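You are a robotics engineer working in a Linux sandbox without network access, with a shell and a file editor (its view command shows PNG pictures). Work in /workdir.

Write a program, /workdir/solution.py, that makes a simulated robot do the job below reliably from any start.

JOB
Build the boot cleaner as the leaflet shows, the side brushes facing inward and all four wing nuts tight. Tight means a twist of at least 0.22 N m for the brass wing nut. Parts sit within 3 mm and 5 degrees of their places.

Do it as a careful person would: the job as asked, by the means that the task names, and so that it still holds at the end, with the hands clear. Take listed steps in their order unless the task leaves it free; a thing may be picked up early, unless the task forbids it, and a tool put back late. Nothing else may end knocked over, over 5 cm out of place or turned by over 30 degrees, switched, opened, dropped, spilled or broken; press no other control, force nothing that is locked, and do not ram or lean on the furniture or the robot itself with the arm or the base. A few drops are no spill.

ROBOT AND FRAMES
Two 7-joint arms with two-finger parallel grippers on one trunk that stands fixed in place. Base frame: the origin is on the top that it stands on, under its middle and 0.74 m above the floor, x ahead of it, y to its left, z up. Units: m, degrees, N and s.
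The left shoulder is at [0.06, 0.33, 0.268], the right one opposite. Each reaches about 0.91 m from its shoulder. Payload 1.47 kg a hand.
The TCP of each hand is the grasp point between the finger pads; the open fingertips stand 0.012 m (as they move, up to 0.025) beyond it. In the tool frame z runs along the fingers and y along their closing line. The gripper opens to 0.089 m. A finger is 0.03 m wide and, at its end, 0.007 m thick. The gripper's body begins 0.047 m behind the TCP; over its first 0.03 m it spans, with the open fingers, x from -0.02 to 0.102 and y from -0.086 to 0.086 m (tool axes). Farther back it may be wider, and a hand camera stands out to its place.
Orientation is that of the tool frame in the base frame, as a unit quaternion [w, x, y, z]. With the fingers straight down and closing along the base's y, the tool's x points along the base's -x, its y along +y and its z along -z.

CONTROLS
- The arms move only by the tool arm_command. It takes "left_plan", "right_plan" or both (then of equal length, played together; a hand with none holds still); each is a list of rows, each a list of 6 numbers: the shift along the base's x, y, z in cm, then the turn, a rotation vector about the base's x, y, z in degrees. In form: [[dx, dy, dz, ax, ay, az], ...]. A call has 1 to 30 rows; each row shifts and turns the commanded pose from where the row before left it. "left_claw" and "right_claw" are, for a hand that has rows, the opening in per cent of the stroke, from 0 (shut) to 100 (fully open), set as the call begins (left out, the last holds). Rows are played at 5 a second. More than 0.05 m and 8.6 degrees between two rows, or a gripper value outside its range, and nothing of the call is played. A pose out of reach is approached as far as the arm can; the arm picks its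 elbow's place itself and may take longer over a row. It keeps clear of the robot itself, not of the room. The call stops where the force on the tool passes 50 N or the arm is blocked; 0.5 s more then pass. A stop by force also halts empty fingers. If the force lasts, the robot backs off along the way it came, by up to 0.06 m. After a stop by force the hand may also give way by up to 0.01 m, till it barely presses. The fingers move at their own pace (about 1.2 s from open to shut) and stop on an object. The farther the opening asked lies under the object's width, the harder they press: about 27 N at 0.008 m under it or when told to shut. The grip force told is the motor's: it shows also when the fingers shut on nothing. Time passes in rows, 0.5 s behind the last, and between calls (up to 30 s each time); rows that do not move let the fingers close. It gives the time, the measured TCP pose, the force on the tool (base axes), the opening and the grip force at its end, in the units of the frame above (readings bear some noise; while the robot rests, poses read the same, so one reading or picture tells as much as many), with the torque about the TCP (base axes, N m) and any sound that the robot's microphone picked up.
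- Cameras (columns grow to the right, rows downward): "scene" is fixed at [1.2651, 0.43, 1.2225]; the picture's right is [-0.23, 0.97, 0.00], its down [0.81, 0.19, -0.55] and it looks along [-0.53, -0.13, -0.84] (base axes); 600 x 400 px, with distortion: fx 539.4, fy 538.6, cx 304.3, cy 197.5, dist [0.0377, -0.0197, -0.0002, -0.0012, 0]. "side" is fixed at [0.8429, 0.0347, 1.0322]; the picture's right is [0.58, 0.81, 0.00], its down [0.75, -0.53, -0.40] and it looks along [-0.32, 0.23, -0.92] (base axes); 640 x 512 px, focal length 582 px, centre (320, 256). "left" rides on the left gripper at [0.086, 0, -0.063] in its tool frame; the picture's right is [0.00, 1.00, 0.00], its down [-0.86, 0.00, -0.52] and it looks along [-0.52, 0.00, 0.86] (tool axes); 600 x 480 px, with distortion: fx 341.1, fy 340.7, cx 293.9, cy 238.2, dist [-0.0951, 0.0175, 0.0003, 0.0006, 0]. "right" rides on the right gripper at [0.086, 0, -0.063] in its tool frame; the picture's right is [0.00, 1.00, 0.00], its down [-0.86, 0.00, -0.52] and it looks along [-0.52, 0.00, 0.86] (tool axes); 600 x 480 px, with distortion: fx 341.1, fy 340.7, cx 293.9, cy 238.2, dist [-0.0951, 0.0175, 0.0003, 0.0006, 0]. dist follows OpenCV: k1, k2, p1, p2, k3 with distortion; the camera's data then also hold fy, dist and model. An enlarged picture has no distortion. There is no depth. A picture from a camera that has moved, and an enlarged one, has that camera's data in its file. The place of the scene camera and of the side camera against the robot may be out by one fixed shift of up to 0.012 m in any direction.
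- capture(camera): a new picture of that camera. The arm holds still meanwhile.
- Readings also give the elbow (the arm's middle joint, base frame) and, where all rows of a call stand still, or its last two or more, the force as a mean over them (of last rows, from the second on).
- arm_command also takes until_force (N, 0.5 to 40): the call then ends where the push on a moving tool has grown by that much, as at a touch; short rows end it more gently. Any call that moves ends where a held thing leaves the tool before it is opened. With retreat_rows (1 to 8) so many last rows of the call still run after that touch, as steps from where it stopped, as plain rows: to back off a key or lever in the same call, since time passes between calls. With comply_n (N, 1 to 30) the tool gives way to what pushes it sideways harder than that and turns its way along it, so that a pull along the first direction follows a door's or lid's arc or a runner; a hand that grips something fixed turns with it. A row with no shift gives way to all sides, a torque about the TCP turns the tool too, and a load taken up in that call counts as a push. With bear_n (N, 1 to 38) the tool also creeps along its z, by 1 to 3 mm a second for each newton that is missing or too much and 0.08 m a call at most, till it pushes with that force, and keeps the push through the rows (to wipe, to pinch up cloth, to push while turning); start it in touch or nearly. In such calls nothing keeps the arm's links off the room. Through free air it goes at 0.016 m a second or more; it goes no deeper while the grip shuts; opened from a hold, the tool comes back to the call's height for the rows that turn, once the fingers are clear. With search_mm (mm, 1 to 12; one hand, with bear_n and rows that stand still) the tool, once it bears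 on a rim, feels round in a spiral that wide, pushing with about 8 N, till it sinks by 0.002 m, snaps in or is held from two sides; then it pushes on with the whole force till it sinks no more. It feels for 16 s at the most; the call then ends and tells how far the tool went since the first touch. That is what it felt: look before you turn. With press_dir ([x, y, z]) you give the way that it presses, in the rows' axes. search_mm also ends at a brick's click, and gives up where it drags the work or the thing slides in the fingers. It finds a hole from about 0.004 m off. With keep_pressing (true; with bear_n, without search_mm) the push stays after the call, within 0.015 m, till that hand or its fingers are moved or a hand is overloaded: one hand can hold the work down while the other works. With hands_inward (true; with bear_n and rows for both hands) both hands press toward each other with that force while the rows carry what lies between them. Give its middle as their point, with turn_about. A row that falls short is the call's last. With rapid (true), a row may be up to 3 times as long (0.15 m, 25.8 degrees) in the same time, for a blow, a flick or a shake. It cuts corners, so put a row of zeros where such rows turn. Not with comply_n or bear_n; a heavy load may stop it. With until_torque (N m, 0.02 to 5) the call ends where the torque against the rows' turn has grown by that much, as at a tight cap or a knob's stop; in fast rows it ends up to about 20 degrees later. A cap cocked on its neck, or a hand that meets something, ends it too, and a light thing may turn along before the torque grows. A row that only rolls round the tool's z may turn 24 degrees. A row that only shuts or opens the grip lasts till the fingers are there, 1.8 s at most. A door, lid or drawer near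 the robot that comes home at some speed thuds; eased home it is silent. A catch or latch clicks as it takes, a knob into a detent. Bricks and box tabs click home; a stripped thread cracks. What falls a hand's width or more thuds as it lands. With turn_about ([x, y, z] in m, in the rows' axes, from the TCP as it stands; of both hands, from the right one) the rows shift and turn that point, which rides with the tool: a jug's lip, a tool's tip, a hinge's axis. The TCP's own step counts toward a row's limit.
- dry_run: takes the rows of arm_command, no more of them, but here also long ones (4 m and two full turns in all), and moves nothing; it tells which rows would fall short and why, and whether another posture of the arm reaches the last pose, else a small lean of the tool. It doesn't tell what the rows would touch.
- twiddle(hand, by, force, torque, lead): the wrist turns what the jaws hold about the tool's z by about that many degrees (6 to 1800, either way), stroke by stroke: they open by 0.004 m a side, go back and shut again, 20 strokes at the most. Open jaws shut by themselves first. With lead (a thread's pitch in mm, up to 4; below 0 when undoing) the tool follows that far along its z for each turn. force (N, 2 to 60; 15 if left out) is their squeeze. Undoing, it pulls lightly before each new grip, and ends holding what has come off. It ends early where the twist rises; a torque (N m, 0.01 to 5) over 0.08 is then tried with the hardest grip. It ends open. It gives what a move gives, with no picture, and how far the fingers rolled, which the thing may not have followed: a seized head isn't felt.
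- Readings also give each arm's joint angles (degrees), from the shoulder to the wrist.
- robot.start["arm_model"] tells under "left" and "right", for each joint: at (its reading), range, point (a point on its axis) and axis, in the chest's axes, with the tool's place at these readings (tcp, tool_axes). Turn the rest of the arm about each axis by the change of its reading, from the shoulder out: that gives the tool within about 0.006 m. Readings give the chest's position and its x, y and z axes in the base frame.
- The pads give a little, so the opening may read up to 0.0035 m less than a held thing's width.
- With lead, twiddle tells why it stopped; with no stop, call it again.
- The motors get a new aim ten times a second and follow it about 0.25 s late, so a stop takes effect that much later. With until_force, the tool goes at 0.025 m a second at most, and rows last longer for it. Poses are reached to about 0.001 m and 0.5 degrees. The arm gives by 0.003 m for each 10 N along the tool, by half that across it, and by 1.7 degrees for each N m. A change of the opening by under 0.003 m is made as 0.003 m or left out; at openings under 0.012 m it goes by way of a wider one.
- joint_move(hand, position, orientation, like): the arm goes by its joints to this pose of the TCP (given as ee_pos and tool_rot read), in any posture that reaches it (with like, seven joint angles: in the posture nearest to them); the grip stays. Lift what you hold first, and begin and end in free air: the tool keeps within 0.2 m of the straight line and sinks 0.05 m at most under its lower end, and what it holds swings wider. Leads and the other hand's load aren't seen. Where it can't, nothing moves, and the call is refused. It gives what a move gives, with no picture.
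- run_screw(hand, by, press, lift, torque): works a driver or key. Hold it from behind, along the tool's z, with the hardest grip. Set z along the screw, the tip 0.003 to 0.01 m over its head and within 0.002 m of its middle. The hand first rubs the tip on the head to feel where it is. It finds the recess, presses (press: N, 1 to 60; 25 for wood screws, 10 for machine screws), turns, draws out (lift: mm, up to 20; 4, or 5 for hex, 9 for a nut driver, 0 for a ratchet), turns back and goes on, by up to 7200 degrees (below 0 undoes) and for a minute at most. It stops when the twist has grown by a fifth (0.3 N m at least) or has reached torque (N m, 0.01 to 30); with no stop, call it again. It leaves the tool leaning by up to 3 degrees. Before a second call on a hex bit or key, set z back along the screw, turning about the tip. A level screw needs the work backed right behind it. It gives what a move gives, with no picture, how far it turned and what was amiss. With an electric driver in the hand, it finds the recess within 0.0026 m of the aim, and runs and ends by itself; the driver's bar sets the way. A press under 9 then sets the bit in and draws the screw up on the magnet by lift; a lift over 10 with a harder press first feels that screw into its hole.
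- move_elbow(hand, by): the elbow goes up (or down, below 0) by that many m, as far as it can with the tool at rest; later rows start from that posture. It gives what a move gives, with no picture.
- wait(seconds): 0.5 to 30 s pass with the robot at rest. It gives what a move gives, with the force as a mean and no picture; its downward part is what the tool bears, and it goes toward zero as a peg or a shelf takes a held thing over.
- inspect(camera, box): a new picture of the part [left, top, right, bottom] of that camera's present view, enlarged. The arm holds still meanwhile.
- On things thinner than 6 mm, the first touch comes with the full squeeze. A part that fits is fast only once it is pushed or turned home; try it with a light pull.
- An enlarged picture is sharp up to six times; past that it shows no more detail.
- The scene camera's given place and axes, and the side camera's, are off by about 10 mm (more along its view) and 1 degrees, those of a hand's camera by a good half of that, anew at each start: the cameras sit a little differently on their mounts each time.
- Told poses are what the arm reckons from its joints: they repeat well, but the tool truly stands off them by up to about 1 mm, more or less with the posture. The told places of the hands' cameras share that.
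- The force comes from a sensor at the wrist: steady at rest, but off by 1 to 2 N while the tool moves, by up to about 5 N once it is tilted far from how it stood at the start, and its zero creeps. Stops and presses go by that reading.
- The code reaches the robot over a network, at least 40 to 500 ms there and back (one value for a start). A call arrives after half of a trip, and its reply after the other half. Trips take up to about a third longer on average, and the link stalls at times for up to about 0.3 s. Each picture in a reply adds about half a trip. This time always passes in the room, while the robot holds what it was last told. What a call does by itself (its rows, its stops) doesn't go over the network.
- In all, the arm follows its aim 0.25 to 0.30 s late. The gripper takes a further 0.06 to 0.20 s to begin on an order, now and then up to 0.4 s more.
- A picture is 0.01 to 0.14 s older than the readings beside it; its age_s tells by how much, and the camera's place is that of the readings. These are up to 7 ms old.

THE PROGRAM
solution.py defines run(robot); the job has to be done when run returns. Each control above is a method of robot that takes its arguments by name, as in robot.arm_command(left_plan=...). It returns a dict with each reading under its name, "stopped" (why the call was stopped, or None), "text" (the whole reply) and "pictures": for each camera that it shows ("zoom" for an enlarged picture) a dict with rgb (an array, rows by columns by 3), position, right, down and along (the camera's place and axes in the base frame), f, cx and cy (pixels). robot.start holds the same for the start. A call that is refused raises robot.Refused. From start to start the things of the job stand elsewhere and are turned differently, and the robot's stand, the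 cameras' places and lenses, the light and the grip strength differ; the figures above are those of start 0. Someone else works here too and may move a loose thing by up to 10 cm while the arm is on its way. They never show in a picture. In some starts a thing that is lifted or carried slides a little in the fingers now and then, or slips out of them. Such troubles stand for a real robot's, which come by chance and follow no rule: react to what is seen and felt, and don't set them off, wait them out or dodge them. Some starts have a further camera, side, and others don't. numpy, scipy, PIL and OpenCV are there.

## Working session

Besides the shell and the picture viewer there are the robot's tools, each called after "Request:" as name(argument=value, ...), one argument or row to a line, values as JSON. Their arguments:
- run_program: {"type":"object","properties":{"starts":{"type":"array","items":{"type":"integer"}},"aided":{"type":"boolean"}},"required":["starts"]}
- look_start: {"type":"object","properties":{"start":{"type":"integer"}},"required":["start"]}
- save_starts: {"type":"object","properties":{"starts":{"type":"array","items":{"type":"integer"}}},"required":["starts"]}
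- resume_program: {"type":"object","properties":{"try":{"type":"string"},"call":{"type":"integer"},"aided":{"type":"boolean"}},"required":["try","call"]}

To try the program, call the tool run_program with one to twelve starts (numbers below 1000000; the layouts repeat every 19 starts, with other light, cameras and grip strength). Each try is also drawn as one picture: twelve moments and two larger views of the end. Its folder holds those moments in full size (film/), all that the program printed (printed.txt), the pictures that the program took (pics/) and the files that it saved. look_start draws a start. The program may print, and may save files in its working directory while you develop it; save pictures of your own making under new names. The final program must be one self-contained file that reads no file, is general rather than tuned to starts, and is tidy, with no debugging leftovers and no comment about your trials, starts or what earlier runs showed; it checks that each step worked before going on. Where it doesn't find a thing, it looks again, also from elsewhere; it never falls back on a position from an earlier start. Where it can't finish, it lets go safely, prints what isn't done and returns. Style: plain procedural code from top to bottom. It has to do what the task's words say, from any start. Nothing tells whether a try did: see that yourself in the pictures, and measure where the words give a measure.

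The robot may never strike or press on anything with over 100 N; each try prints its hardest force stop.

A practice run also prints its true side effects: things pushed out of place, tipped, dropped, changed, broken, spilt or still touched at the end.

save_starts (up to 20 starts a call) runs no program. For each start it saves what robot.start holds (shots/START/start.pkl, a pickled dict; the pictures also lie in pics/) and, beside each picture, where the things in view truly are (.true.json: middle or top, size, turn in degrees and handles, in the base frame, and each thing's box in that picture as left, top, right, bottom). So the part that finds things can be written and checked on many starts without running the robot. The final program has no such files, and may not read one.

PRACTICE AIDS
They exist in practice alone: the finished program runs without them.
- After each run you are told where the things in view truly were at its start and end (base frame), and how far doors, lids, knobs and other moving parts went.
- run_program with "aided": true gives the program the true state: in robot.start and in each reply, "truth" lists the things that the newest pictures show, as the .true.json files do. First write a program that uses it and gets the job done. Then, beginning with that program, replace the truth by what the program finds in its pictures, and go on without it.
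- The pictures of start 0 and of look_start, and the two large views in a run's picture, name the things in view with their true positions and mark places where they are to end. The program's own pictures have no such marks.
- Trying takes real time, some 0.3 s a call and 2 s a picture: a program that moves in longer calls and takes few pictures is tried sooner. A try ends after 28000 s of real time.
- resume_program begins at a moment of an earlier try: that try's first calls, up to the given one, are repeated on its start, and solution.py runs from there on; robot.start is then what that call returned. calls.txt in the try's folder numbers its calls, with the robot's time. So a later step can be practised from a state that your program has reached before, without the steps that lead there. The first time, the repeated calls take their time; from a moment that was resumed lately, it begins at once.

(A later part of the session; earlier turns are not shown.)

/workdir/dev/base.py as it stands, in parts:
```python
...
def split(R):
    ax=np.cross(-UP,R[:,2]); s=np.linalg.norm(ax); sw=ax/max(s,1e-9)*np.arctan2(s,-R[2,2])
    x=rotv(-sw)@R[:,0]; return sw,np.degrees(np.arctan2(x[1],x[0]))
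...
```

```bash
cd /workdir && cat src/h_handle.py src/i_nuts.py
```

```text
# ---------------------------------------------------------------- looking round

# Places to look from when a part is missing: u, v and height, then the hand's yaw and tilt against the plate.
LOOKOUTS = ([(u, -0.06, 0.28, -90, 20) for u in (-0.27, 0, 0.26)]
            + [(u, 0.02, 0.24, -45, 20) for u in (0.28, 0.05, -0.2)]
            + [(u, -0.1, 0.22, -90, 25) for u in (-0.36, -0.18, 0, 0.18)]
            + [(u, 0, 0.22, 45, 0) for u in (0.25, 0, -0.25)])


def capture(camera="left"):
    return prepared(call("capture", camera=camera)["pictures"][camera])


def look():
    return add_evidence(capture())


def over_plate(u, v, z, yaw, tilt=0):
    return frame([*apply(S["plate"], [u, v, 0])[:2], z], fingers_down(heading(S["plate"][:3, 0]) + yaw, tilt))


def capture_from(pose):
    glide(within_reach(pose))
    mend_posture()
    return capture()


def find_plate():
    """Finds the base plate with the hand's camera, starting where the room's camera shows it."""
    S["plate"] = spot_plate(capture("scene"))
    views = [over_plate(0, -0.03, 0.36, 90)] if S["plate"] is not None else []
    views += [frame([*(S["shoulder"] + 0.45 * toward(yaw))[:2], 0.38], fingers_down(yaw, 25))
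              for yaw in (0, -30, 30, -60)]
    for view in views:
        picture = capture_from(view)
        S["plate"] = spot_plate(picture)
        if S["plate"] is not None:
            return picture
    return None


def calibrate():
    """Measures the plate and the camera's mount from several sides, and notes the parts that lie round."""
    for height in (0.2, 0.23):
        first = find_plate()
        if first is None:
            return False
        close = [capture_from(over_plate(0, 0, height, yaw)) for yaw in (90, 0, -90)]
        wide = [capture_from(over_plate(u, -0.04, 0.3, -90, 20)) for u in (0.26, 0, -0.27)]
        S["plate"], share = fit_edges([first, *close, *wide], "plate", S["plate"], S["plate"], [30, 30, 1, 0, 0, 3],
                                      [25, 14, 8, 4, 3, 2, 2, 1.5, 1, 1, 0.7], mount_give=[10, 10, 10, 1.5, 1.5, 1.5])
        if share > 0.25:
            S["wood"] = wood_tone(wide[1])
            for picture in wide:
                take_stock(add_evidence(picture))
            return True
        S["mount"] = np.zeros(6)
        glide(at_height(tool(), 0.36))
    return False


def search(kind, near):
    """Looks round a place, then over the whole bench, for a missing part; returns it if it lies loose."""
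    S["searches"] += 1
    before = [middle_of(kind, part["pose"]) for part in loose(kind)]
    views = [over_plate(u, v, z, yaw + (0, 30, -30)[S["searches"] % 3], tilt) for u, v, z, yaw, tilt in LOOKOUTS]
    views = [view_of(near), view_of(near, 70)] + sorted(views, key=lambda view: np.linalg.norm(view[:2, 3] - near[:2]))
    for view in views:
        if view is not None and reachable(view) and travel(view, width=STROKE):
            take_stock(look(), kind)
            if not missing(kind):
                fresh = (part for part in loose(kind) if not count_near(before, middle_of(kind, part["pose"])))
                return next(fresh, None)
    S["doubts"] = []
    return None


# ---------------------------------------------------------------- carrying

def travel(goal, held=None, width=None):
    """Takes the hand to a pose: up, across over whatever stands between, and down."""
    points = bulk(held, max(opening(), width or 0))
    start, over = aloft(tool(), held), aloft(goal, held)
    heights = np.maximum(S["wide heights"], 0.05)
    way = between(start, over, np.linspace(0, 1, 40), S["reply"]["left_joint angles"][6])
    level = max(pose[2, 3] - clearance(apply(pose, points), heights) for pose in way) + (0.03 if held else 0.02)
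    risen = tool()[2, 3] > level - 0.005 or glide(within_reach(at_height(start, level)), gently=bool(held))
    across = risen and glide(within_reach(at_height(over, max(level, goal[2, 3]))), width, gently=bool(held))
    mend_posture()
    return across and lower(goal, held)


def lower(goal, held=None, force=6):
    """Goes down to a pose, briskly through free air and by feel near things; tells whether nothing was met."""
    margin = (0.025 if held else 0.012) - clearance(apply(goal, bulk(held, opening())), S["wide heights"])
    free = raised(goal, max(margin, 0))
    if tool()[2, 3] > free[2, 3] + 0.003 or margin <= 0:
        if not glide(free):
            return False
        come_to_rest()
    return margin <= 0 or glide(goal, until_force=force)


def settle(goal):
    """Trims the tool's place sideways till the readings agree with a pose."""
    for _ in range(3):
        error = (goal - tool())[:2, 3]
        if np.linalg.norm(error) < 0.0004:
            return
        glide(frame([*(-0.25 * error), 0]) @ goal)


def sink(goal, force, slow=3, rock=0.0):
    """Goes straight down toward a pose, the last rows slow, till the tool is held up; returns the height left."""
    for _ in range(6):
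        height = (tool() - goal)[2, 3]
        lifts = np.cumsum([0] + ([max(0.002, height / 29)] * 29 if rock else [0.002] * slow + [0.04] * 9))
        way = [frame(goal[:3, 3] + UP * lift, spin(rock * toward(90 * n) * (lift > 0)) @ goal[:3, :3])
               for n, lift in enumerate(lifts[lifts < max(height - 0.0005, 1e-6)][::-1])]
        rows = rows_through([tool() if rock else raised(goal, height)] + way)
        stopped = call("arm_command", left_plan=rows, until_force=force)["stopped"]
        if not stopped or (tool() - goal)[2, 3] > height - 0.001:
            break
    return tool()[2, 3] - goal[2, 3]


def squeezing():
    return S["reply"]["left_gripper_force"] > 8 and opening() > 0.003


def still_held(held):
    """Looks at the part in the hand and corrects where it sits; tells whether it is still there."""
    if squeezing() and held["proper"]:
        held["pose"] = in_hand(add_evidence(capture(), 0.11), held)
    return squeezing()


def above_grip(held):
    """The pose over a grip from which the part is looked at once more."""
    lowest = hand_at(held["tool"], held["opening"])[:, 2].min()
    top = apply(held["tool"] @ held["pose"], KINDS[held["kind"]]["corners"])[:, 2].max()
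    return raised(held["tool"], max(0.066, top + 0.02) - lowest)


def approach(part, failures):
    """Finds a part afresh, from another side after each failure; returns it, and its grip with the hand over it."""
    kind, middle = part["kind"], middle_of(part["kind"], part["pose"])
    view = view_of(middle, (0, 70, -70, 35, -35)[failures % 5])
    view = view_of(middle) if view is None else view
    if view is None:
        doubt(part)
    if view is None or not travel(view, width=STROKE):
        return None, None
    views = [look()]
    take_stock(views[0], kind)
    part = min(loose(kind), key=lambda other: np.linalg.norm(middle_of(kind, other["pose"]) - middle), default=None)
    if not part or np.linalg.norm((middle_of(kind, part["pose"]) - middle)[:2]) > 0.04:
        return None, None
    while True:
        held = choose_grip(kind, part["pose"])
        stand = above_grip(held) if held else view_of(middle, 70)
        if stand is None or not held and len(views) > 1:
            doubt(part)
            return None, None
        near = len(views) > 1 and np.linalg.norm((stand - tool()) * [1, 1, 1, 15]) < 0.3
        width = held["opening"] if held else None
        if not (glide(stand, width, until_force=15) if near else travel(stand, width=width)):
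            return part, None
        if near or len(views) > 2:
            return part, held
        views.append(look())
        pose = located(views, part)
        if pose is None:
            doubt(part)
            return None, None
        part["pose"] = pose


def take(part, held):
    """Goes down, closes the fingers on a part and lifts it; tells whether it came along."""
    lower(held["tool"])
    if tool()[2, 3] < held["tool"][2, 3] + 0.003:
        grip(held["width"] - 0.009)
        if not held["proper"]:
            grip(opening() - 0.009 if squeezing() else 0.004)
        if squeezing():
            held["proper"] &= abs(opening() - held["width"]) < 0.004
            held.update(tool=tool(), pose=inverse(tool()) @ held["tool"] @ held["pose"], width=opening())
            held["pose"] = squared(held)
            if glide(above_grip(held), until_force=20) and squeezing():
                forget(part)
                return True
            if squeezing():
                sink(held["tool"], 4)
        else:
            doubt(part)
        grip(held["opening"])
    S["misses"].append(held["tool"])
    glide(above_grip(held))
    return False


def put_down(held):
    """Sets a held part on a free part of the board, upright or nearer to it if the grip allows; returns the part."""
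    kind, lay = held["kind"], (held["tool"] @ held["pose"])[:3, :3]
    turns = [(turn, 0.004) for turn in rightings(held)] + [(lay, 0.012)]
    if kind == "wing nut" and abs(lay[2, 0]) > 0.5:
        turns.insert(-1, (lay @ spin(UP * np.degrees(np.arctan(lay[2, 1] / lay[2, 0]))), 0.012))
    places = (free_place(held, turn, drop) for turn, drop in turns)
    place = next((place for place in places if place is not None), held["tool"])
    for _ in range(2):
        if squeezing() and travel(raised(place, 0.035), held):
            break
    if not squeezing():
        return None
    come_to_rest()
    sink(at_height(tool(), place[2, 3] - np.clip(hand_gap(place, opening()) - 0.002, -0.002, 0.008)), 3, slow=10)
    part, width = {"kind": kind, "pose": tool() @ held["pose"]}, held["width"] + spare_at(tool())
    slope = abs(tool()[2, 1])
    least = -0.002 if slope > 0.45 else 0.0007  # a part with a finger under it stays pressed down, or it topples
    glide(raised(tool(), np.clip(0.0005 - hand_gap(tool(), width), least, 0.0007 + 0.007 * slope)))
    grip(width)
    if slope > 0.45:
        glide(tool() @ frame(-0.04 * UP))
    glide(raised(tool(), 0.05), gently=True)
    S["loose"].append(part)
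    map_heights()
    return part


# ---------------------------------------------------------------- putting parts in their seats

def offer(held):
    """Lowers a held part onto its pins or studs; returns the plan that got it there, or None."""
    kind, lead = held["kind"], HANDLING[held["kind"]]["lead"]
    shifts = [0 * X, 0 * X] + [0.0016 * toward(yaw) for yaw in (0, 180, 90, 270)]
    for _ in range(9):
        plan, before = shifts and squeezing() and seat_for(held), held["pose"]
        if not plan:
            break
        ready = frame(shifts[0]) @ raised(plan["tool"], lead - plan["drop"] + 0.005)
        if not travel(raised(ready, 0.025), held) or not still_held(held) or held["pose"] is not before:
            continue
        if lower(ready, held):
            settle(ready)
        goal = frame(shifts.pop(0)) @ raised(plan["tool"], -0.003)
        left = sink(goal, 4) - 0.003 + plan["drop"]
        if squeezing() and left < lead - (0.0015 if kind == "wing nut" else 0.005):
            if kind not in SMALL and left - plan["drop"] > 0.001:
                sink(goal, 15, rock=1.0)
            return plan
        glide(raised(tool(), 0.01))
    return None


def press_home(kind, seat):
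    """Feels with the shut fingertips whether both ends of a part on two studs are down, and pushes them if not."""
    pose, top = seat_pose(seat), KINDS[kind]["solids"][0]["corners"][:, 2].max() + tip_length(0)
    turn = fingers_down(heading(S["plate"][:3, 0]) - 90)
    ends = [frame(apply(pose, [x, 0, top]), turn) for x in (0.026, -0.026)]
    clear = HANDLING[kind]["lead"] + 0.006
    if not travel(raised(ends[0], clear + 0.02), width=0):
        return
    heights = [clear, clear]
    for force in (6, 6, 10, 10, 15, 15, 20, 20, 25, 25):
        if max(heights) < 0.002:
            break
        glide(raised(ends[0], max(heights) + 0.008))
        come_to_rest()
        heights = [heights[1], sink(raised(ends[0], -0.002 - force / 3300), force) - 0.002 - force / 3300]
        glide(raised(ends[0], max(heights) + 0.008))
        ends.reverse()
    glide(aloft(tool()))


def fit(held):
    """Puts a held part in its seat or, failing that, down on the board; returns the part if it lies loose again."""
    kind, plan = held["kind"], offer(held)
    if not plan:
        return put_down(held) if squeezing() else None
    if kind == "wing nut":
        run_down(held, plan)
    grip(held["width"] + (0.014 if kind == "wing nut" else 0.007))
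    glide(aloft(tool()))
    if kind in ("side brush", "top rail"):
        press_home(kind, plan["seat"])
    glide(tool(), 0.06)
    check_seat(look(), kind, plan["seat"], felt=True)
    return None


def fill_seats(kind):
    """Fills every open seat of a kind, looking for parts that have gone astray; tells whether it did."""
    part, tried, place, searches = None, [], S["plate"][:3, 3], 0
    for _ in range(20 + 8 * len(STEPS[kind])):
        if missing(kind) and not part:
            part = search(kind, place)
            searches += missing(kind)
        if not open_seats(kind) or searches > 3 and not loose(kind):
            break
        part = part or min(loose(kind), default=None, key=lambda other: (
            count_near(tried, middle_of(kind, other["pose"])), np.linalg.norm((other["pose"] - S["plate"])[:3, 3])))
        if not part:
            continue
        place = middle_of(kind, part["pose"])
        part, held = approach(part, count_near(tried, place))
        if held and take(part, held):
            part = fit(held)
            place = tool()[:3, 3]
        else:
            tried.append(place)
            part = None
    return not open_seats(kind)


def carry_out(kind):
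    """One step of the leaflet, with a look at its parts in their seats before the next; tells whether it is done."""
    if not fill_seats(kind):
        return False
    travel(over_plate(0, -0.03, 0.26, -90, 20), width=STROKE)
    picture = look()
    for part in [part for part in S["fitted"] if part["kind"] == kind and in_sight(picture, part)]:
        vacate(part)
        check_seat(picture, kind, part["seat"], felt=True)
    return fill_seats(kind)


# ---------------------------------------------------------------- screwing the nuts on

def stroke(axis, z, angle, width, **options):
    """Sets the fingers, then rolls the hand about a stud while it moves over the stud and to a height."""
    count = int(abs(angle) / 23.5) + 1
    shift = 100 * (np.array([*axis[:2], z]) - tool()[:3, 3]) / count
    rows = [[0.0] * 6] * 3 + [[*shift.tolist(), 0.0, 0.0, angle / count]] * count
    return call("arm_command", left_plan=rows, left_claw=claw(width), **options)["stopped"]


def run_down(held, plan):
    """Spins a nut that rests on its stud down onto the rail, half a turn at a time."""
    stud, width = seat_pose(plan["seat"])[:3, 3], held["width"]
    about, first = (stud - tool()[:3, 3]) * [1, 1, 0], swing_and_yaw(tool())[1]
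    stopped = call("arm_command", left_plan=[[0.0, 0.0, 0.0, 0.0, 0.0, -7.5]] * 24, bear_n=4, until_torque=0.2,
                   turn_about=about.tolist())["stopped"]
    z, lowest, stops = tool()[2, 3], plan["tool"][2, 3] - 0.002, 0
    for _ in range(36):
        back = 90 + wrap(first - swing_and_yaw(tool())[1] - 90)
        stroke(stud, z, back, width - 0.009 if stopped else width + 0.014)
        z = max(z - 0.000625 * (not stopped), lowest)
        stopped = stroke(stud, z, -180, width - 0.009, until_torque=0.15)
        stops += bool(stopped)
        if stopped and z < lowest + 0.007 or stops > 3 or not squeezing():
            return


def twist():
    return S["reply"]["left_moment"][2]


def tighten(nut):
    """Takes a nut across its boss, where the wings can't slip, and turns it tight; tells whether it is."""
    stud = nut["pose"][:3, 3]
    yaw = azimuth(nut["pose"]) + (heading(nut["pose"][:3, 1]) - azimuth(nut["pose"]) + 50) % 180 - 50
    goal = frame(stud + UP * (0.004 + tip_length(0.017)), fingers_down(yaw))
    travel(raised(goal, 0.025), width=0.03)
    settle(raised(goal, 0.025))
    if sink(goal, 5) > 0.003:
        glide(raised(tool(), 0.04))
        return False
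    idle = twist()
    grip(0.007)
    if not squeezing():
        vacate(nut)
    call("arm_command", left_plan=[[0.0, 0.0, 0.0, 0.0, 0.0, -3.0]] * 30, until_torque=0.25)
    for _ in range(12):
        if twist() - idle > 0.4 or not squeezing():
            break
        call("arm_command", left_plan=[[0.0, 0.0, 0.0, 0.0, 0.0, -3.0]] * 2)
    tight = squeezing() and twist() - idle > 0.3
    nut["pose"] = flat(stud, swing_and_yaw(tool())[1] + 90)
    grip(0.03)
    glide(raised(tool(), 0.04))
    return tight


def tighten_all():
    """Tightens the nuts, with a fresh look at them after any that fails; returns how many stay slack."""
    slack = list(STEPS["wing nut"])
    for _ in range(6):
        for nut in [part for part in S["fitted"] if part["kind"] == "wing nut" and part["seat"] in slack]:
            if tighten(nut):
                slack.remove(nut["seat"])
        if not slack or not carry_out("wing nut"):
            break
    return len(slack)


# ---------------------------------------------------------------- the job

def build():
    """Works through the leaflet; returns what is left undone."""
    if not calibrate():
        return "everything: the base plate was not found"
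    for kind in STEPS:
        if not carry_out(kind):
            return f"{len(open_seats(kind))} x {kind} and the steps after it"
    slack = tighten_all()
    return f"{slack} x tightening a wing nut" if slack else None


def run(robot):
    start = robot.start
    arm = {name: np.array(value, float) for name, value in start["arm_model"]["left"].items()}
    chest = frame(start["chest position"], np.array(start["chest axes"]).T)
    S.update(robot=robot, reply=start, arm=arm, chest=chest, shoulder=apply(chest, arm["point"][0]),
             mount=np.zeros(6), fitted=[], loose=[], doubts=[], misses=[], searches=-1)
    park_right_arm()
    glide(at_height(tool(), 0.38))
    undone = build()
    glide(at_height(tool(), 0.3))
    print(f"Not done: {undone}." if undone else "The boot cleaner is built and its wing nuts are tight.")
```

```bash
cd /workdir && awk '$4!="arm_command" && $4!="dry_run"' runs/051_start198/calls.txt | awk '{printf "%s:%s:%s  ", $1,$2,$4} END{print ""}' | fold -w 220 | head -60; ls runs/051_start198/pics | wc -l; ls runs/051_start198/pics | tail -5; cat dev/hooks.py
```

```text
3:4.3:capture  5:7.2:move_elbow  6:7.4:capture  8:10.1:move_elbow  9:10.2:capture  11:13.1:move_elbow  13:15.8:move_elbow  14:15.9:capture  16:18.8:move_elbow  18:21.5:move_elbow  19:21.6:capture  21:25.4:move_elbow  22:
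25.5:capture  24:28.7:move_elbow  25:28.8:capture  27:32.0:move_elbow  28:32.1:capture  30:44.0:move_elbow  33:45.8:capture  35:50.5:move_elbow  38:52.5:capture  47:69.0:move_elbow  50:71.4:capture  62:84.5:capture  64:8
7.9:move_elbow  67:89.8:capture  69:93.1:move_elbow  72:95.0:capture  81:109.8:move_elbow  83:113.1:move_elbow  86:115.0:capture  88:117.9:move_elbow  91:119.8:capture  93:125.3:move_elbow  97:128.0:capture  100:133.3:mo
ve_elbow  104:136.0:capture  112:150.7:move_elbow  114:153.9:move_elbow  125:169.6:move_elbow  127:172.3:move_elbow  130:174.2:capture  132:177.8:move_elbow  135:179.6:capture  144:196.5:move_elbow  147:198.8:capture  15
0:204.0:move_elbow  153:205.9:capture  164:217.8:capture  166:221.1:move_elbow  169:223.0:capture  171:226.9:move_elbow  174:228.8:capture  183:243.8:move_elbow  186:246.1:capture  196:258.3:capture  198:262.1:move_elbow
  201:264.0:capture  203:268.0:move_elbow  206:269.9:capture  215:285.9:move_elbow  218:288.2:capture  230:301.5:capture  232:303.9:move_elbow  235:305.8:capture  237:309.1:move_elbow  240:310.9:capture  242:318.3:move_e
lbow  245:320.1:capture  247:326.4:move_elbow  250:328.2:capture  259:347.8:move_elbow  262:349.6:capture  272:364.2:capture  274:367.1:move_elbow  277:368.9:capture  279:375.6:move_elbow  282:377.5:capture  284:383.3:mo
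ve_elbow  287:385.1:capture  296:404.5:move_elbow  299:406.4:capture  308:419.7:capture  310:424.1:move_elbow  313:425.9:capture  315:431.8:move_elbow  318:433.6:capture  327:452.7:move_elbow  330:454.6:capture  338:469.
1:capture  340:472.9:move_elbow  343:474.9:capture  345:478.9:move_elbow  348:480.9:capture  357:499.9:move_elbow  360:501.8:capture  369:515.0:capture  372:520.7:move_elbow  375:522.6:capture  377:526.6:move_elbow  380:
528.5:capture  384:534.0:capture  395:550.5:capture  409:565.5:capture  420:577.9:capture  425:583.9:capture  439:599.0:capture  453:614.1:capture  464:626.5:capture  478:646.8:move_elbow  491:665.4:capture  495:670.7:ca
pture  506:691.1:move_elbow  509:693.0:capture  539:737.3:capture  541:741.6:move_elbow  544:743.4:capture  548:747.3:capture  559:764.0:capture  584:799.6:capture  586:802.2:move_elbow  589:804.1:capture  591:808.6:move
_elbow  594:811.3:capture  596:814.4:move_elbow  599:816.3:capture  610:832.6:capture  636:864.6:capture  638:868.4:move_elbow  641:870.4:capture  645:886.6:capture  655:917.4:move_elbow  661:924.0:capture  665:927.3:cap
ture  670:933.2:capture  681:950.3:capture  708:983.3:capture  712:986.8:capture  716:990.5:capture  718:995.5:move_elbow  720:999.1:move_elbow  723:1001.0:capture  733:1019.7:move_elbow  735:1023.1:move_elbow  746:1039.
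6:move_elbow  749:1041.5:capture  751:1045.2:move_elbow  755:1048.3:capture  764:1063.0:move_elbow  767:1064.9:capture  772:1073.0:capture  782:1093.0:move_elbow  784:1096.6:move_elbow  795:1111.8:move_elbow  797:1114.8:
move_elbow  800:1116.8:capture  802:1120.3:move_elbow  804:1123.2:move_elbow  807:1125.1:capture  816:1140.6:move_elbow  818:1144.2:move_elbow  820:1147.9:move_elbow  823:1149.7:capture  855:1244.2:capture  860:1250.4:ca
pture  862:1257.2:move_elbow  865:1259.2:capture  874:1279.8:move_elbow  888:1297.0:capture  892:1302.2:capture  902:1321.1:move_elbow  912:1335.6:move_elbow  916:1339.2:capture  919:1345.0:move_elbow  922:1346.9:capture
  934:1364.2:capture  938:1367.8:capture  941:1373.3:move_elbow  944:1375.2:capture  956:1393.4:capture  958:1397.2:move_elbow  961:1399.0:capture  967:1408.6:capture  972:1419.2:capture  996:1460.0:capture  1000:1464.9:
capture  1011:1477.8:capture  1013:1481.9:move_elbow  1016:1483.8:capture  1018:1487.9:move_elbow  1020:1491.1:move_elbow  1023:1493.0:capture  1025:1500.2:move_elbow  1027:1502.9:move_elbow  1030:1504.8:capture  1040:15
24.4:move_elbow  1042:1527.7:move_elbow  1044:1530.9:move_elbow  1054:1545.1:move_elbow  1056:1548.4:move_elbow  1058:1551.6:move_elbow  1061:1553.5:capture  1063:1560.6:move_elbow  1066:1562.4:capture  1076:1581.5:move_
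elbow  1078:1584.7:move_elbow  1089:1599.8:move_elbow  1091:1602.5:move_elbow  1094:1604.3:capture  1096:1611.7:move_elbow  1098:1614.8:move_elbow  1100:1617.8:move_elbow  1103:1619.7:capture  1113:1636.2:move_elbow  111
5:1639.3:move_elbow  1118:1641.2:capture  1120:1647.2:move_elbow  1123:1649.0:capture  1125:1656.0:move_elbow  1129:1660.0:capture  1131:1666.1:move_elbow  1134:1668.0:capture  1136:1675.8:move_elbow  1138:1679.3:move_el
bow  1141:1681.2:capture  1146:1688.9:capture  1150:1696.5:capture  1152:1704.4:move_elbow  1155:1706.4:capture  1157:1713.2:move_elbow  1160:1715.0:capture  1162:1721.2:move_elbow  1164:1724.5:move_elbow  1167:1726.3:ca
pture  1169:1732.0:move_elbow  1171:1734.9:move_elbow  1174:1736.9:capture  1176:1745.0:move_elbow  1179:1747.8:capture  1181:1755.0:move_elbow  1183:1758.4:move_elbow  1186:1760.3:capture  1188:1765.5:move_elbow  1192:1
769.2:capture  1194:1778.6:move_elbow  1197:1780.5:capture  1201:1785.6:capture  1222:1821.0:move_elbow  1225:1822.9:capture  1227:1825.9:move_elbow  1229:1828.6:move_elbow  1232:1830.5:capture  1241:1846.3:move_elbow  1
244:1848.2:capture  1276:1947.9:capture  1278:1951.5:move_elbow  1280:1955.0:move_elbow  1283:1956.8:capture  1290:1967.0:capture  1298:1983.7:move_elbow  1300:1987.2:move_elbow  1302:1990.6:move_elbow  1305:1992.4:captu
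re  1339:2095.0:capture  1345:2103.8:capture  1350:2112.3:capture  1374:2154.3:capture  1378:2159.0:capture  1390:2180.9:move_elbow  1393:2182.8:capture  1395:2185.4:move_elbow  1398:2187.3:capture  1400:2193.2:move_elbo
w  1402:2196.1:move_elbow  1405:2198.2:capture  1415:2215.7:move_elbow  1425:2230.1:move_elbow  1427:2233.3:move_elbow  1430:2235.2:capture  1434:2241.6:capture  1455:2275.5:capture  1460:2283.6:capture  1477:2314.4:move
_elbow  1480:2316.2:capture  1482:2321.9:move_elbow  1485:2323.8:capture  1494:2342.1:move_elbow  1503:2355.3:move_elbow  1506:2357.2:capture  1508:2363.0:move_elbow  1511:2364.8:capture  1520:2384.0:move_elbow  1532:239
8.6:capture  1534:2404.0:move_elbow  1537:2405.8:capture  1546:2424.4:move_elbow  1555:2437.8:move_elbow  1558:2439.7:capture  1560:2445.4:move_elbow  1563:2447.3:capture  1572:2466.5:move_elbow  1584:2481.2:capture  158
6:2487.5:move_elbow  1589:2490.2:capture  1598:2506.9:move_elbow  1608:2520.6:move_elbow  1611:2522.5:capture  1613:2527.8:move_elbow  1616:2529.7:capture  1625:2548.0:move_elbow  1635:2562.2:move_elbow  1637:2565.3:move
_elbow  1640:2567.4:capture  1642:2573.1:move_elbow  1644:2576.2:move_elbow  1648:2579.1:capture  1655:2595.9:move_elbow  1664:2609.4:move_elbow  1667:2611.3:capture  1671:2617.8:capture  1692:2651.8:capture  1696:2658.1
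:capture  1717:2690.1:capture  1722:2698.3:capture  1739:2729.1:move_elbow  1742:2731.1:capture  1746:2737.4:capture  1761:2766.5:move_elbow  1764:2768.4:capture  1766:2774.3:move_elbow  1770:2777.4:capture  1777:2793.6:
move_elbow  1780:2797.1:move_elbow  1783:2799.0:capture  1785:2801.5:move_elbow  1788:2803.4:capture  1790:2810.8:move_elbow  1793:2812.7:capture  1803:2831.9:move_elbow  1813:2845.4:move_elbow  1816:2847.3:capture  1818
:2854.0:move_elbow  1821:2855.9:capture  1831:2875.4:move_elbow  1841:2889.3:move_elbow  1844:2891.3:capture  1846:2897.6:move_elbow  1849:2899.4:capture  1856:2915.8:move_elbow  1858:2919.2:move_elbow  1868:2933.5:move_
elbow  1870:2936.6:move_elbow  1873:2938.5:capture  1875:2942.2:move_elbow  1877:2945.4:move_elbow  1880:2947.3:capture  1889:2962.7:move_elbow  1891:2966.1:move_elbow  1893:2969.4:move_elbow  1895:2972.9:move_elbow  189
8:2974.8:capture  1932:3075.6:capture  1937:3082.6:capture  
378
983_left.png
995_left.json
995_left.png
999_left.json
999_left.png


# ======== DEV HOOKS
import pickle as _pk, sys as _sys, copy as _cp, traceback as _tb, time as _tm
_L = {"pics": [], "ev": [], "n": 0, "truth": []}
_f = open("dev.txt", "w")
np.set_printoptions(precision=1, suppress=True, linewidth=200)
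def _log(*a):
    print(f"[{_L['n']} {S['reply']['time_s']:.0f}]", *a, file=_f); _f.flush()
def _uv(p): return apply(inverse(S["plate"]), p) * 1e3 if S.get("plate") is not None else p * 1e3
def _stack(): 
    f = _sys._getframe(2); o = []
    while f:
        if f.f_code.co_name not in ("w", "run", "build", "carry_out", "_run", "call", "<listcomp>") and "S" in f.f_globals: o.append(f.f_code.co_name)
        f = f.f_back
    return o
_call = call
def call(control, **a):
    _L["n"] += 1
    try: r = _call(control, **a)
    except Exception as e:
        _log("REFUSED", control, str(e)[:200], _stack()); raise
    if r.get("stopped"):
        t = r["stopped"]; t = "touch" if "as much as was asked" in t else "torque" if "torque grew" in t else "STOP " + t[:110]
        _log("   ", t, _stack()[:3], _uv(tool()[:3, 3]), "F", S["reply"]["left_ft_force"], "M", S["reply"]["left_moment"][2])
    _q = S["reply"]["left_joint angles"]
    if control == "arm_command" and (abs(_q[2]) > 45 or _q[1] > 64): _log("ELBOW", _q, S["reply"]["left_elbow"], _stack()[:3], _uv(tool()[:3, 3]))
    if _stack()[:1] == ["tighten"]: _log("    turn", f"yaw {swing_and_yaw(tool())[1]:.1f} M {S['reply']['left_moment'][2]} o {opening()} G {S['reply']['left_gripper_force']}", r["text"][:300].replace("\n"," ") if r.get("stopped") else "")
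    if control == "capture":
        _L["truth"] = r.get("truth") or []
        _L["pics"].append(dict(n=_L["n"], cam=a["camera"], stack=_stack(), tool=tool(), opening=opening(), truth=_L["truth"], q=S["reply"]["left_joint angles"],
            S=_cp.deepcopy({k: S.get(k) for k in ("mount", "plate", "wood", "loose", "fitted")}), held=_cp.deepcopy(_L.get("held"))))
    return r
def _tp(t):
    n=t['name']; c=np.array(t['centre']); y=t['yaw']
    return {'spacer sleeve':'sleeve','brass wing nut':'wing nut'}.get(n,n),c,y,t['tilt']
def _err(kind, pose):
    T = [x for x in map(_tp, _L["truth"]) if x[0] == kind]
    if not T: return ""
    m = middle_of(kind, pose); _, c, y, t = min(T, key=lambda x: np.linalg.norm(x[1] - m))
    return f"err {(m-c)*1e3} yaw {(heading(pose[:3,1])-y+90)%180-90:.1f} lean {lean_of(pose):.0f}/{t}"
def _hook(name, show):
    fn = globals()[name]
    def w(*a, **k):
        if name in ("fit", "still_held"): _L["held"] = a[0]
        t0 = _tm.process_time()
        r = fn(*a, **k)
        if name == "fit": _L["held"] = None
        try:
            t = show(r, *a)
            if t is not None: _log(name, t, f"cpu{_tm.process_time()-t0:.0f}" if _tm.process_time()-t0 > 4 else "")
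        except Exception as e: _log("hook", name, repr(e))
        return r
    globals()[name] = w
def _h(h): return h and f"pitch {np.degrees(np.arcsin(h['tool'][2,0])):.0f} roll {np.degrees(np.arcsin(h['tool'][2,1])):.0f} yaw {wrap(swing_and_yaw(h['tool'])[1]-azimuth(h['tool'])):.0f} w {h['width']*1e3:.1f} proper {h['proper']} at {h['pose'][:3,3]*1e3}"
def _p(p): return p and f"{p['kind']} {_uv(middle_of(p['kind'], p['pose'])).round()} lean {lean_of(p['pose']):.0f}"
def _stock(): return " ".join(f"{p['kind'][:2]}{_uv(p['pose'][:3,3])[:2].round().astype(int)}".replace(' ',',').replace(',,',',') for p in S["loose"])
_hook("calibrate", lambda r: f"{r} {S['mount']} " + _stock())
_hook("search", lambda r, k, n: f"{k} near {_uv(n).round()} -> {_p(r)} missing {missing(k)}")
_hook("located", lambda r, pics, part: f"{part['kind']} " + (f"{_uv(middle_of(part['kind'], r))} {_err(part['kind'], r)}" if r is not None else "NONE") + f" sc {S['dbg'][1]*100} cl {np.ravel(S['dbg'][2])*100}")
_hook("approach", lambda r, part, n: None if r[1] else f"NOGRIP {_p(part)} -> {_p(r[0])}")
_hook("take", lambda r, part, h: f"{'ok' if r else 'MISSED'} {_p(part)} -> {_h(h)} F {S['reply']['left_gripper_force']}")
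_hook("still_held", lambda r, h: f"{r} {h['pose'][:3,3]*1e3} {_err(h['kind'], tool() @ h['pose'])} o {opening()} sc {S['dbg'][1]*100}")
_hook("sink", lambda r, g, f: f"{f} left {r*1e3:.1f} at {_uv(tool()[:3,3])}")
_hook("offer", lambda r, h: r and f"{r['seat']} drop {r['drop']*1e3:.0f}" or "FAILED")
_hook("put_down", lambda r, h: f"{_p(r)} tilt {tilt_of(tool()):.0f}")
_hook("check_seat", lambda r, pic, k, s: None if _stack()[:1] == ["take_stock"] and s in open_seats(k) and S['dbg2'][0][0] < 0.05 else f"{'EMPTY' if s in open_seats(k) else 'full'} {k} {s} {_err(k, seat_pose(s))} cl {S['dbg2'][0]*100} d {S['dbg2'][1]:.2f}")
_hook("carry_out", lambda r, k: f"{k} {r}")
_hook("run_down", lambda r, h, p: f"z {(tool()[2,3]-p['tool'][2,3])*1e3:.1f} M {twist()}")
_hook("tighten", lambda r, n: f"{r}")
_hook("stroke", lambda r, ax, z, an, *a: f"{(tool()[:3,3]-[*ax[:2],z])*1e3} z {z*1e3:.1f} o {opening()} M {twist()} F {S['reply']['left_ft_force']}" if an < 0 else None)
_run = run
_hook("lower", lambda r, g, *a: f"{r} short {(tool()-g)[:3,3]*1e3} q {S['reply']['left_joint angles']}" if _stack()[:1] == ["take"] and (abs((tool()-g)[2,3]) > 0.0015 or S['reply']['left_joint angles'][1] > 58) else None)
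def run(robot):
    try: _run(robot)
    except Exception: print(_tb.format_exc()[-700:]); print(_tb.format_exc(), file=_f)
    _pk.dump(_L["pics"], open("log.pkl", "wb")); _f.close()
    print("calls", _L["n"], "time", S["reply"]["time_s"], "cpu", round(_tm.process_time()))
```

```bash
cd /workdir && cp solution.py tmp/solution_final_051.py && python - <<'E'
from PIL import Image, ImageDraw
import glob,re,os
fs=sorted(glob.glob('runs/051_start198/pics/*_left.png'), key=lambda f:int(os.path.basename(f).split('_')[0]))
fs=[f for f in fs if int(os.path.basename(f).split('_')[0])>=850]
print(len(fs))
for k in range(0,len(fs),36):
    sub=fs[k:k+36]
    W,H=300,240
    im=Image.new('RGB',(W*6,H*6))
    for i,f in enumerate(sub):
        t=Image.open(f).convert('RGB').resize((W,H))
        ImageDraw.Draw(t).text((4,4),os.path.basename(f).split('_')[0],fill=(255,0,0))
        im.paste(t,((i%6)*W,(i//6)*H))
    im.save(f'tmp/m198_{k//36}.png')
E
ls tmp/m198_*
```

```text
98
tmp/m198_0.png
tmp/m198_1.png
tmp/m198_2.png
```

```bash
cd /workdir && cat src/g_plan.py
```

```text
# ---------------------------------------------------------------- where the arm can go

def arm_at(angles):
    """Points and directions of the joint axes, and the tool's pose, at these joint angles."""
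    arm, pose, points, axes = S["arm"], S["chest"], [], []
    for point, axis, turn in zip(arm["point"], arm["axis"], angles - arm["at"]):
        points.append(apply(pose, point))
        axes.append(pose[:3, :3] @ axis)
        rotation = spin(axis * turn)
        pose = pose @ frame(point - rotation @ point, rotation)
    return np.array(points), np.array(axes), pose @ frame(arm["tcp"], arm["tool_axes"].T)


def wrist_angle(pose):
    return wrap(swing_and_yaw(pose)[1] - azimuth(pose))


def posture(pose):
    """The joint angles that reach a pose with the elbow up and well bent, or None."""
    angles, moving = np.array([-azimuth(pose), 10, 0, 95, 0, 75, wrist_angle(pose)]), [0, 1, 3, 4, 5, 6]
    for _ in range(16):
        points, axes, now = arm_at(angles)
        error = np.r_[pose[:3, 3] - now[:3, 3], 0.3 * np.radians(spin_of(pose @ inverse(now)))]
        if np.linalg.norm(error) < 0.001:
            return angles if 42 < angles[3] < 170 else None
        slopes = np.c_[np.cross(axes, now[:3, 3] - points), 0.3 * axes][moving]
        step = np.degrees(np.linalg.solve(slopes @ slopes.T + 1e-4 * np.eye(6), slopes @ error))
        angles[moving] += step * min(1, 25 / np.abs(step).max())
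    return None


def within_reach(pose):
    """The pose, drawn toward the shoulder if the arm would have to stretch out straight for it."""
    poses = (frame(-back * toward(azimuth(pose))) @ pose for back in np.arange(0, 0.12, 0.01))
    return next((other for other in poses if reach_of(other) < 0.55 or posture(other) is not None), pose)


def stretch(pose):
    """How far the upper arm leans out for a pose; 180 where a joint's limit is near or the wrist isn't clear."""
    angles = posture(pose)
    if angles is None or abs(angles[4]) > 140 or not 18 < angles[5] < 165:
        return 180
    points = arm_at(angles)[0]
    links = np.vstack([np.linspace(points[3], points[4], 9), points[6], apply(pose, -0.245 * UP)])
    clear = clearance((links[:, None] + 0.05 * BALL).reshape(-1, 3), S["wide heights"]) > 0
    return angles[1] if clear and max(abs(angles[6]), abs(wrist_angle(pose))) < 160 else 180


def reachable(pose, most=62):
    """Whether the arm gets there with its upper part steep enough to pass over the leaflet's stand."""
    return stretch(pose) < most


def cells(points):
    """Columns and rows in the height maps, which lie along the plate's axes with a cell to the millimetre."""
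    return apply(inverse(S["plate"]), points)[..., :2] * 1000 + 700


def read_map(chart, points):
    columns, rows = np.clip(cells(points).round().astype(int), 0, 1399).T
    return chart[rows, columns]


def clearance(points, heights):
    return (points[:, 2] - read_map(heights, points)).min()


def chart_of(pieces):
    heights = np.zeros((1400, 1400), np.float32)
    for corners in sorted(pieces, key=lambda corners: corners[:, 2].max()):
        fill(heights, cells(corners), float(corners[:, 2].max()))
    return heights


def map_heights(but=None):
    """Charts how high things stand, and how much free board there is round each place."""
    posts = [RING * radius + [x, y, 0.2] for x, y, radius in ((0, 0, 0.045), (*S["shoulder"][:2], 0.075))]
    S["fixtures"] = chart_of(posts + [apply(S["plate"], piece["corners"]) for piece in FURNITURE])
    pieces = [apply(pose, piece["corners"]) for kind, pose in known(but) for piece in KINDS[kind]["solids"]]
    heights = np.maximum(S["fixtures"], chart_of(pieces))
    S["props"] = morphed(heights, cv2.MORPH_ERODE, 7)
    leaflet = np.s_[830:1100, 450:970]
    heights[leaflet] = np.maximum(heights[leaflet], np.minimum(np.arange(270)[:, None] * 0.002, 0.29))
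    S["heights"], S["wide heights"] = morphed(heights, cv2.MORPH_DILATE, 3), morphed(heights, cv2.MORPH_DILATE, 17)
    S["room"] = cv2.distanceTransform((np.abs(heights - BOARD_Z) < 0.002).astype(np.uint8), cv2.DIST_L2, 3) / 1000


@functools.lru_cache(None)
def hand_cloud(millimetres):
    """Points that fill the hand at an opening."""
    points = []
    for box in hand_boxes(millimetres / 1000):
        grids = [np.linspace(-half, half, int(half / 0.004) + 2) for half in box[3:]]
        points.append(box[:3] + list(itertools.product(*grids)))
    return np.vstack(points)


def hand_at(pose, width):
    return apply(pose, hand_cloud(round(1000 * width)))


def hand_gap(pose, width):
    return clearance(hand_at(pose, width), S["heights"])


def reach_of(pose):
    return np.hypot(*(pose[:2, 3] - S["shoulder"][:2]))


def bulk(held, width):
    """Points of the hand and of what it holds."""
    pieces = [apply(held["pose"], piece["edges"][::2, :3]) for piece in KINDS[held["kind"]]["solids"]] if held else []
    return np.vstack([hand_cloud(round(1000 * width)), *pieces])


def aloft(pose, held=None):
    """The pose lifted till the hand and what it holds pass over the studs; drawn in a little if far out."""
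    inward = toward(azimuth(pose)) * np.clip(reach_of(pose) - 0.68, 0, 0.03)
    return frame(UP * (0.158 - apply(pose, bulk(held, 0.05))[:, 2].min()) - inward) @ pose


def workable(pose, held=None):
    return reachable(pose, 69) and reachable(aloft(pose, held), 66)


# ---------------------------------------------------------------- choosing grips and places

def tilt_of(pose):
    return 180 - lean_of(pose)


def open_seats(kind):
    taken = [part["seat"] for part in S["fitted"] if part["kind"] == kind]
    return [seat for seat in STEPS[kind] if seat not in taken]


def seat_pose(seat):
    return S["plate"] @ flat(np.array(seat[:3]) / 1000, seat[3])


def seat_for(held):
    """The seat and the tool pose that put a held part in its place, or None if this grip won't do."""
    kind = held["kind"]
    if not held["proper"]:
        return None
    for seat in sorted(open_seats(kind),
                       key=lambda seat: (abs(seat[0]), np.linalg.norm((seat_pose(seat) - held["tool"])[:3, 3]))):
        plans = []
        for turn in HANDLING[kind]["turns"]:
            goal = seat_pose(seat) @ flat((0, 0, 0), turn) @ inverse(held["pose"])
            if kind == "wing nut":
                if tilt_of(goal) > 10 or np.linalg.norm(held["pose"][:3, 3] - UP * 0.033) > 0.009:
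                    return None
                goal = frame((0, 0, 0), fingers_down(azimuth(goal) + 90))
                goal[:3, 3] = seat_pose(seat)[:3, 3] - apply(goal, held["pose"][:3, 3])
                return {"cost": 0, "seat": seat, "tool": goal, "drop": 0}
            if tilt_of(goal) > 62:
                return None
            drop = max(0, 0.001 - hand_gap(goal, held["width"] + 0.007))
            cost = 8 * (drop / HANDLING[kind]["drop"]) ** 2 + abs(wrist_angle(goal)) / 100
            plans.append({"cost": cost, "seat": seat, "tool": raised(goal, drop), "drop": drop})
        for plan in sorted(plans, key=lambda plan: plan["cost"]):
            if plan["drop"] <= HANDLING[kind]["drop"] and workable(plan["tool"], held):
                return plan
    return None


def spare_at(hand):
    """How far the fingers open to let go: only a little where one of them lies under the part."""
    return 0.014 if abs(hand[2, 1]) < 0.45 else 0.006


def rightings(held):
    """The turns in which a held part, let go on the board, comes to stand or at least nearer to it; the best first."""
    kind, lay, turns = held["kind"], lean_of(held["tool"] @ held["pose"]), []
    if kind in SMALL and not held["proper"]:
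        return []
    for lean, side in itertools.product(HANDLING[kind]["leans"], (1, -1)):
        turn = spin(side * lean * (held["pose"][1, :3] if kind in SMALL else X))
        hand = laid(kind, turn, np.zeros(3), 0) @ inverse(held["pose"])
        if ((lean == 0 or lean < lay - 20) and tilt_of(hand) < (50 if lean < 12 else 70)
                and hand_at(hand, held["width"] + spare_at(hand))[:, 2].min() > HANDLING[kind]["room"]):
            turns.append(turn)
    return turns


def free_place(held, turn, drop):
    """A tool pose that sets a held part, so turned, on a free and handy part of the board."""
    kind = held["kind"]
    spots = apply(S["plate"], [[u, v, 0] for u in np.arange(-0.36, 0.37, 0.02) for v in np.arange(-0.16, 0.09, 0.02)])
    reach = np.hypot(*(spots - S["shoulder"])[:, :2].T)
    merits = (np.minimum(read_map(S["room"], spots), 0.055) - 0.3 * np.maximum(np.abs(reach - 0.53) - 0.1, 0)
              - 0.02 * np.linalg.norm(spots - tool()[:3, 3], axis=1))
    outline = np.vstack([piece["edges"][::3, :3] for piece in KINDS[kind]["solids"]])
    lying_nut = kind == "wing nut" and lean_of(turn) > 45
    for margin, spot in itertools.product((0.024, 0.014), spots[np.argsort(-merits)[:80]]):
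        parts = [laid(kind, spin(UP * yaw) @ turn, spot, BOARD_Z) for yaw in range(0, 360, 15)]
        facing = [heading(part[:3, 2]) if lying_nut else swing_and_yaw(part @ inverse(held["pose"]))[1]
                  for part in parts]
        for number in np.argsort(np.abs(wrap(np.array(facing) - azimuth(parts[0])))):
            if read_map(S["room"], apply(parts[number], outline)).min() > margin:
                goal = parts[number] @ inverse(held["pose"])
                lift = max(0, -hand_gap(goal, held["width"] + spare_at(goal)))
                if lift <= drop and workable(raised(goal, lift), held):
                    return raised(goal, lift)
    return None


def grip_choices(kind, pose):
    """Ways of holding the hand to a part, the plainest first: cost, yaw, pitch, roll, shift, rise."""
    if kind == "sleeve" and lean_of(pose) < 45:
        yaws = [(heading(S["plate"][:3, 0]) + turn, 0) for turn in range(0, 360, 15)]
    else:
        along = heading(pose[:3, 1]) + 90 if kind == "wing nut" else heading(pose[:3, 2 * (kind == "sleeve")])
        yaws = [(along + turn, 90 - abs(turn % 180 - 90)) for turn in range(0, 360, 15)]
    rolls = (0,) if kind in SMALL else (0, 8, -8, 14, -14, 17, -17, 23, -23)
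    rises = HANDLING[kind]["rises"] if lean_of(pose) > 45 else (0,)
    choices = itertools.product(yaws, (0, 15, -15, 30, -30, 38, -38, 45, -45), rolls, HANDLING[kind]["shifts"], rises)
    return sorted((abs(pitch) / 4 + abs(roll) + max(abs(shift) / 3, abs(shift) * 3 - 120) + min(askew, 105 - askew) / 3
                   + (wrap(yaw - azimuth(pose)) / 80) ** 2 + rise / 2, yaw, pitch, roll, shift / 1000, rise / 1000)
                  for (yaw, askew), pitch, roll, shift, rise in choices
                  if askew <= HANDLING[kind]["askew"] * (abs(roll) < 10))


def grip_on(kind, pose, yaw, pitch, roll, shift, rise):
    """The grip with the hand so turned and as deep as there is room for; None if it would not hold."""
    handling, middle = HANDLING[kind], middle_of(kind, pose)
    turn = spin(toward(yaw) * roll) @ fingers_down(yaw, pitch)
    flip = 180 * (kind in REVERSIBLE and pose[:3, 2] @ turn[:, 2] > 0)
    pose = pose @ frame(KINDS[kind]["middle"], spin(Y * flip)) @ frame(-KINDS[kind]["middle"])
    points = apply(pose, np.vstack([piece["edges"][:, :3] for piece in KINDS[kind]["solids"]]))
    if kind == "top rail":
        points = points[np.abs((points - middle) @ toward(yaw) - shift) < 0.017]
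    across, closing = points @ turn[:, 1], np.abs(turn[:, 1] @ pose[:3, :3])
    width = np.ptp(across) if len(points) else 1
    if width > 0.072:
        return None
    rolled = kind == "wing nut" and lean_of(pose) > 45 and closing[2] < 0.14 and 0.9 < closing[1] < 0.985
    proper = closing[2] < 0.1 if kind == "sleeve" else rolled or closing[1] > (0.97 if kind == "wing nut" else 0.995)
    usual = proper and lean_of(pose) < 45
    spot = apply(pose, np.array(handling["point"]) / 1000) if usual or proper and kind in SMALL else middle
    tips = apply(frame((0, 0, 0), turn), [[x, y, 0] for x in (-0.015, 0.015) for y in (-width / 2, width / 2)])
    depth = (handling["depth"] / 1000 if usual else 0.014 - rise) + tips[:, 2].min()
    hand = frame(spot + toward(yaw) * shift + turn[:, 2] * (depth / -turn[2, 2] - tip_length(width)), turn)
    hand[:3, 3] += turn[:, 1] * ((across.min() + across.max()) / 2 - hand[:3, 3] @ turn[:, 1])
    options, shutting = [], [] if proper or kind != "top rail" else np.linspace(0.02, width, 4)
    gaps = [clearance(hand_at(hand, narrower), S["fixtures"]) for narrower in shutting]
    for extra, spare in ((0, 0.014), (3, 0.008), (30, 0.004)):
        gap = hand_gap(hand, width + spare) + tip_length(width + spare) - tip_length(width)
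        lift = max(0, (0.001 if rolled and not pitch else 0.002) - min([gap, *gaps]))
        options.append((extra + 1500 * lift, lift, spare))
    cost, lift, spare = min(options)
    hand = raised(hand, lift)
    local = apply(inverse(hand), points)
    padded = local[(np.abs(local[:, 0]) < 0.0125) & (local[:, 2] < tip_length(width) - 0.002), 1]
    if len(padded) < 4 or np.ptp(padded) < 0.6 * width:
        return None
    bare = max(0, max(padded.min() - local[:, 1].min(), local[:, 1].max() - padded.max()) - 0.001 - abs(roll) / 4000)
    hand = hand @ frame(Y * (padded.min() + padded.max()) / 2 * (bare == 0))
    cost += 4000 * bare + 1000 * max(0, min(closing[1:]) - 0.12) if kind == "top rail" else 12000 * bare
    cost += 50000 * (width - np.ptp(padded)) * (kind == "wing nut" and proper and not rolled)
    return {"kind": kind, "cost": cost, "tool": hand, "pose": inverse(hand) @ pose, "width": np.ptp(padded),
            "opening": width + spare, "proper": proper and bare < (0.003 if rolled else 0.001)}


def squared(held):
    """The pose of a part in the hand once the pads have turned it flat against them and centred it."""
    pose, kind = held["pose"], held["kind"]
    middle, turn = middle_of(kind, pose), np.zeros(3)
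    if kind == "sleeve":
        turn = np.cross(Y, pose[:3, 2]) * pose[1, 2] * held["proper"]
    elif held["proper"] or kind != "wing nut":
        number = 1 if held["proper"] else 1 + np.argmax(
            np.abs(pose[1, 1:3]) - 30 * np.abs(np.ptp(KINDS[kind]["corners"], axis=0)[1:] - held["width"]))
        turn = np.cross(pose[:3, number], Y) * np.sign(pose[1, number])
        turn *= np.arcsin(min(np.linalg.norm(turn), 1)) / (np.linalg.norm(turn) + 1e-9)
    return frame(middle * [1, 0, 1], spin(np.degrees(turn))) @ frame(-middle) @ pose


def choose_grip(kind, pose):
    """The best grip: one that leads straight to the seat, else one that rights the part, else one that fetches it."""
    map_heights()
    best, least, lying = None, 500, lean_of(pose) > 45
    floor = 60 * (lying and kind != "sleeve")
    for cost, *choice in grip_choices(kind, pose):
        if cost + floor >= least:
            break
        held = grip_on(kind, pose, *choice)
        if not held:
            continue
        misses = sum(np.linalg.norm((other - held["tool"]) * [1, 1, 1, 25]) < 0.25 for other in S["misses"])
        cost += held["cost"] + 40 * misses
        if cost + (floor if held["proper"] else 60) >= least or not workable(held["tool"]):
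            continue
        plan, turns = seat_for(held), rightings(dict(held, pose=squared(held))) if lying else []
        cost += 5 * max(0, stretch(held["tool"]) - 58)
        cost += plan["cost"] if plan else 60 + lean_of(turns[0]) / 3 if turns else 200
        if cost < least:
            best, least = held, cost
    return best


def view_of(point, aside=0):
    """A pose from which the camera looks down on a point, or on it from one side."""
    backs, tilts = (0.06, 0.03, 0.09, 0, 0.12, -0.03, 0.16), (20, 10, 30, 0, 40)
    for turn, back, tilt in itertools.product((aside, -aside), backs, tilts):
        yaw = azimuth(frame(point)) + turn
        place = point - (back - 0.07 * bool(aside)) * toward(yaw)
        pose = frame([*place[:2], 0.19], fingers_down(yaw, tilt - 20 * bool(aside)))
        if reachable(pose):
            return pose
    return None
```

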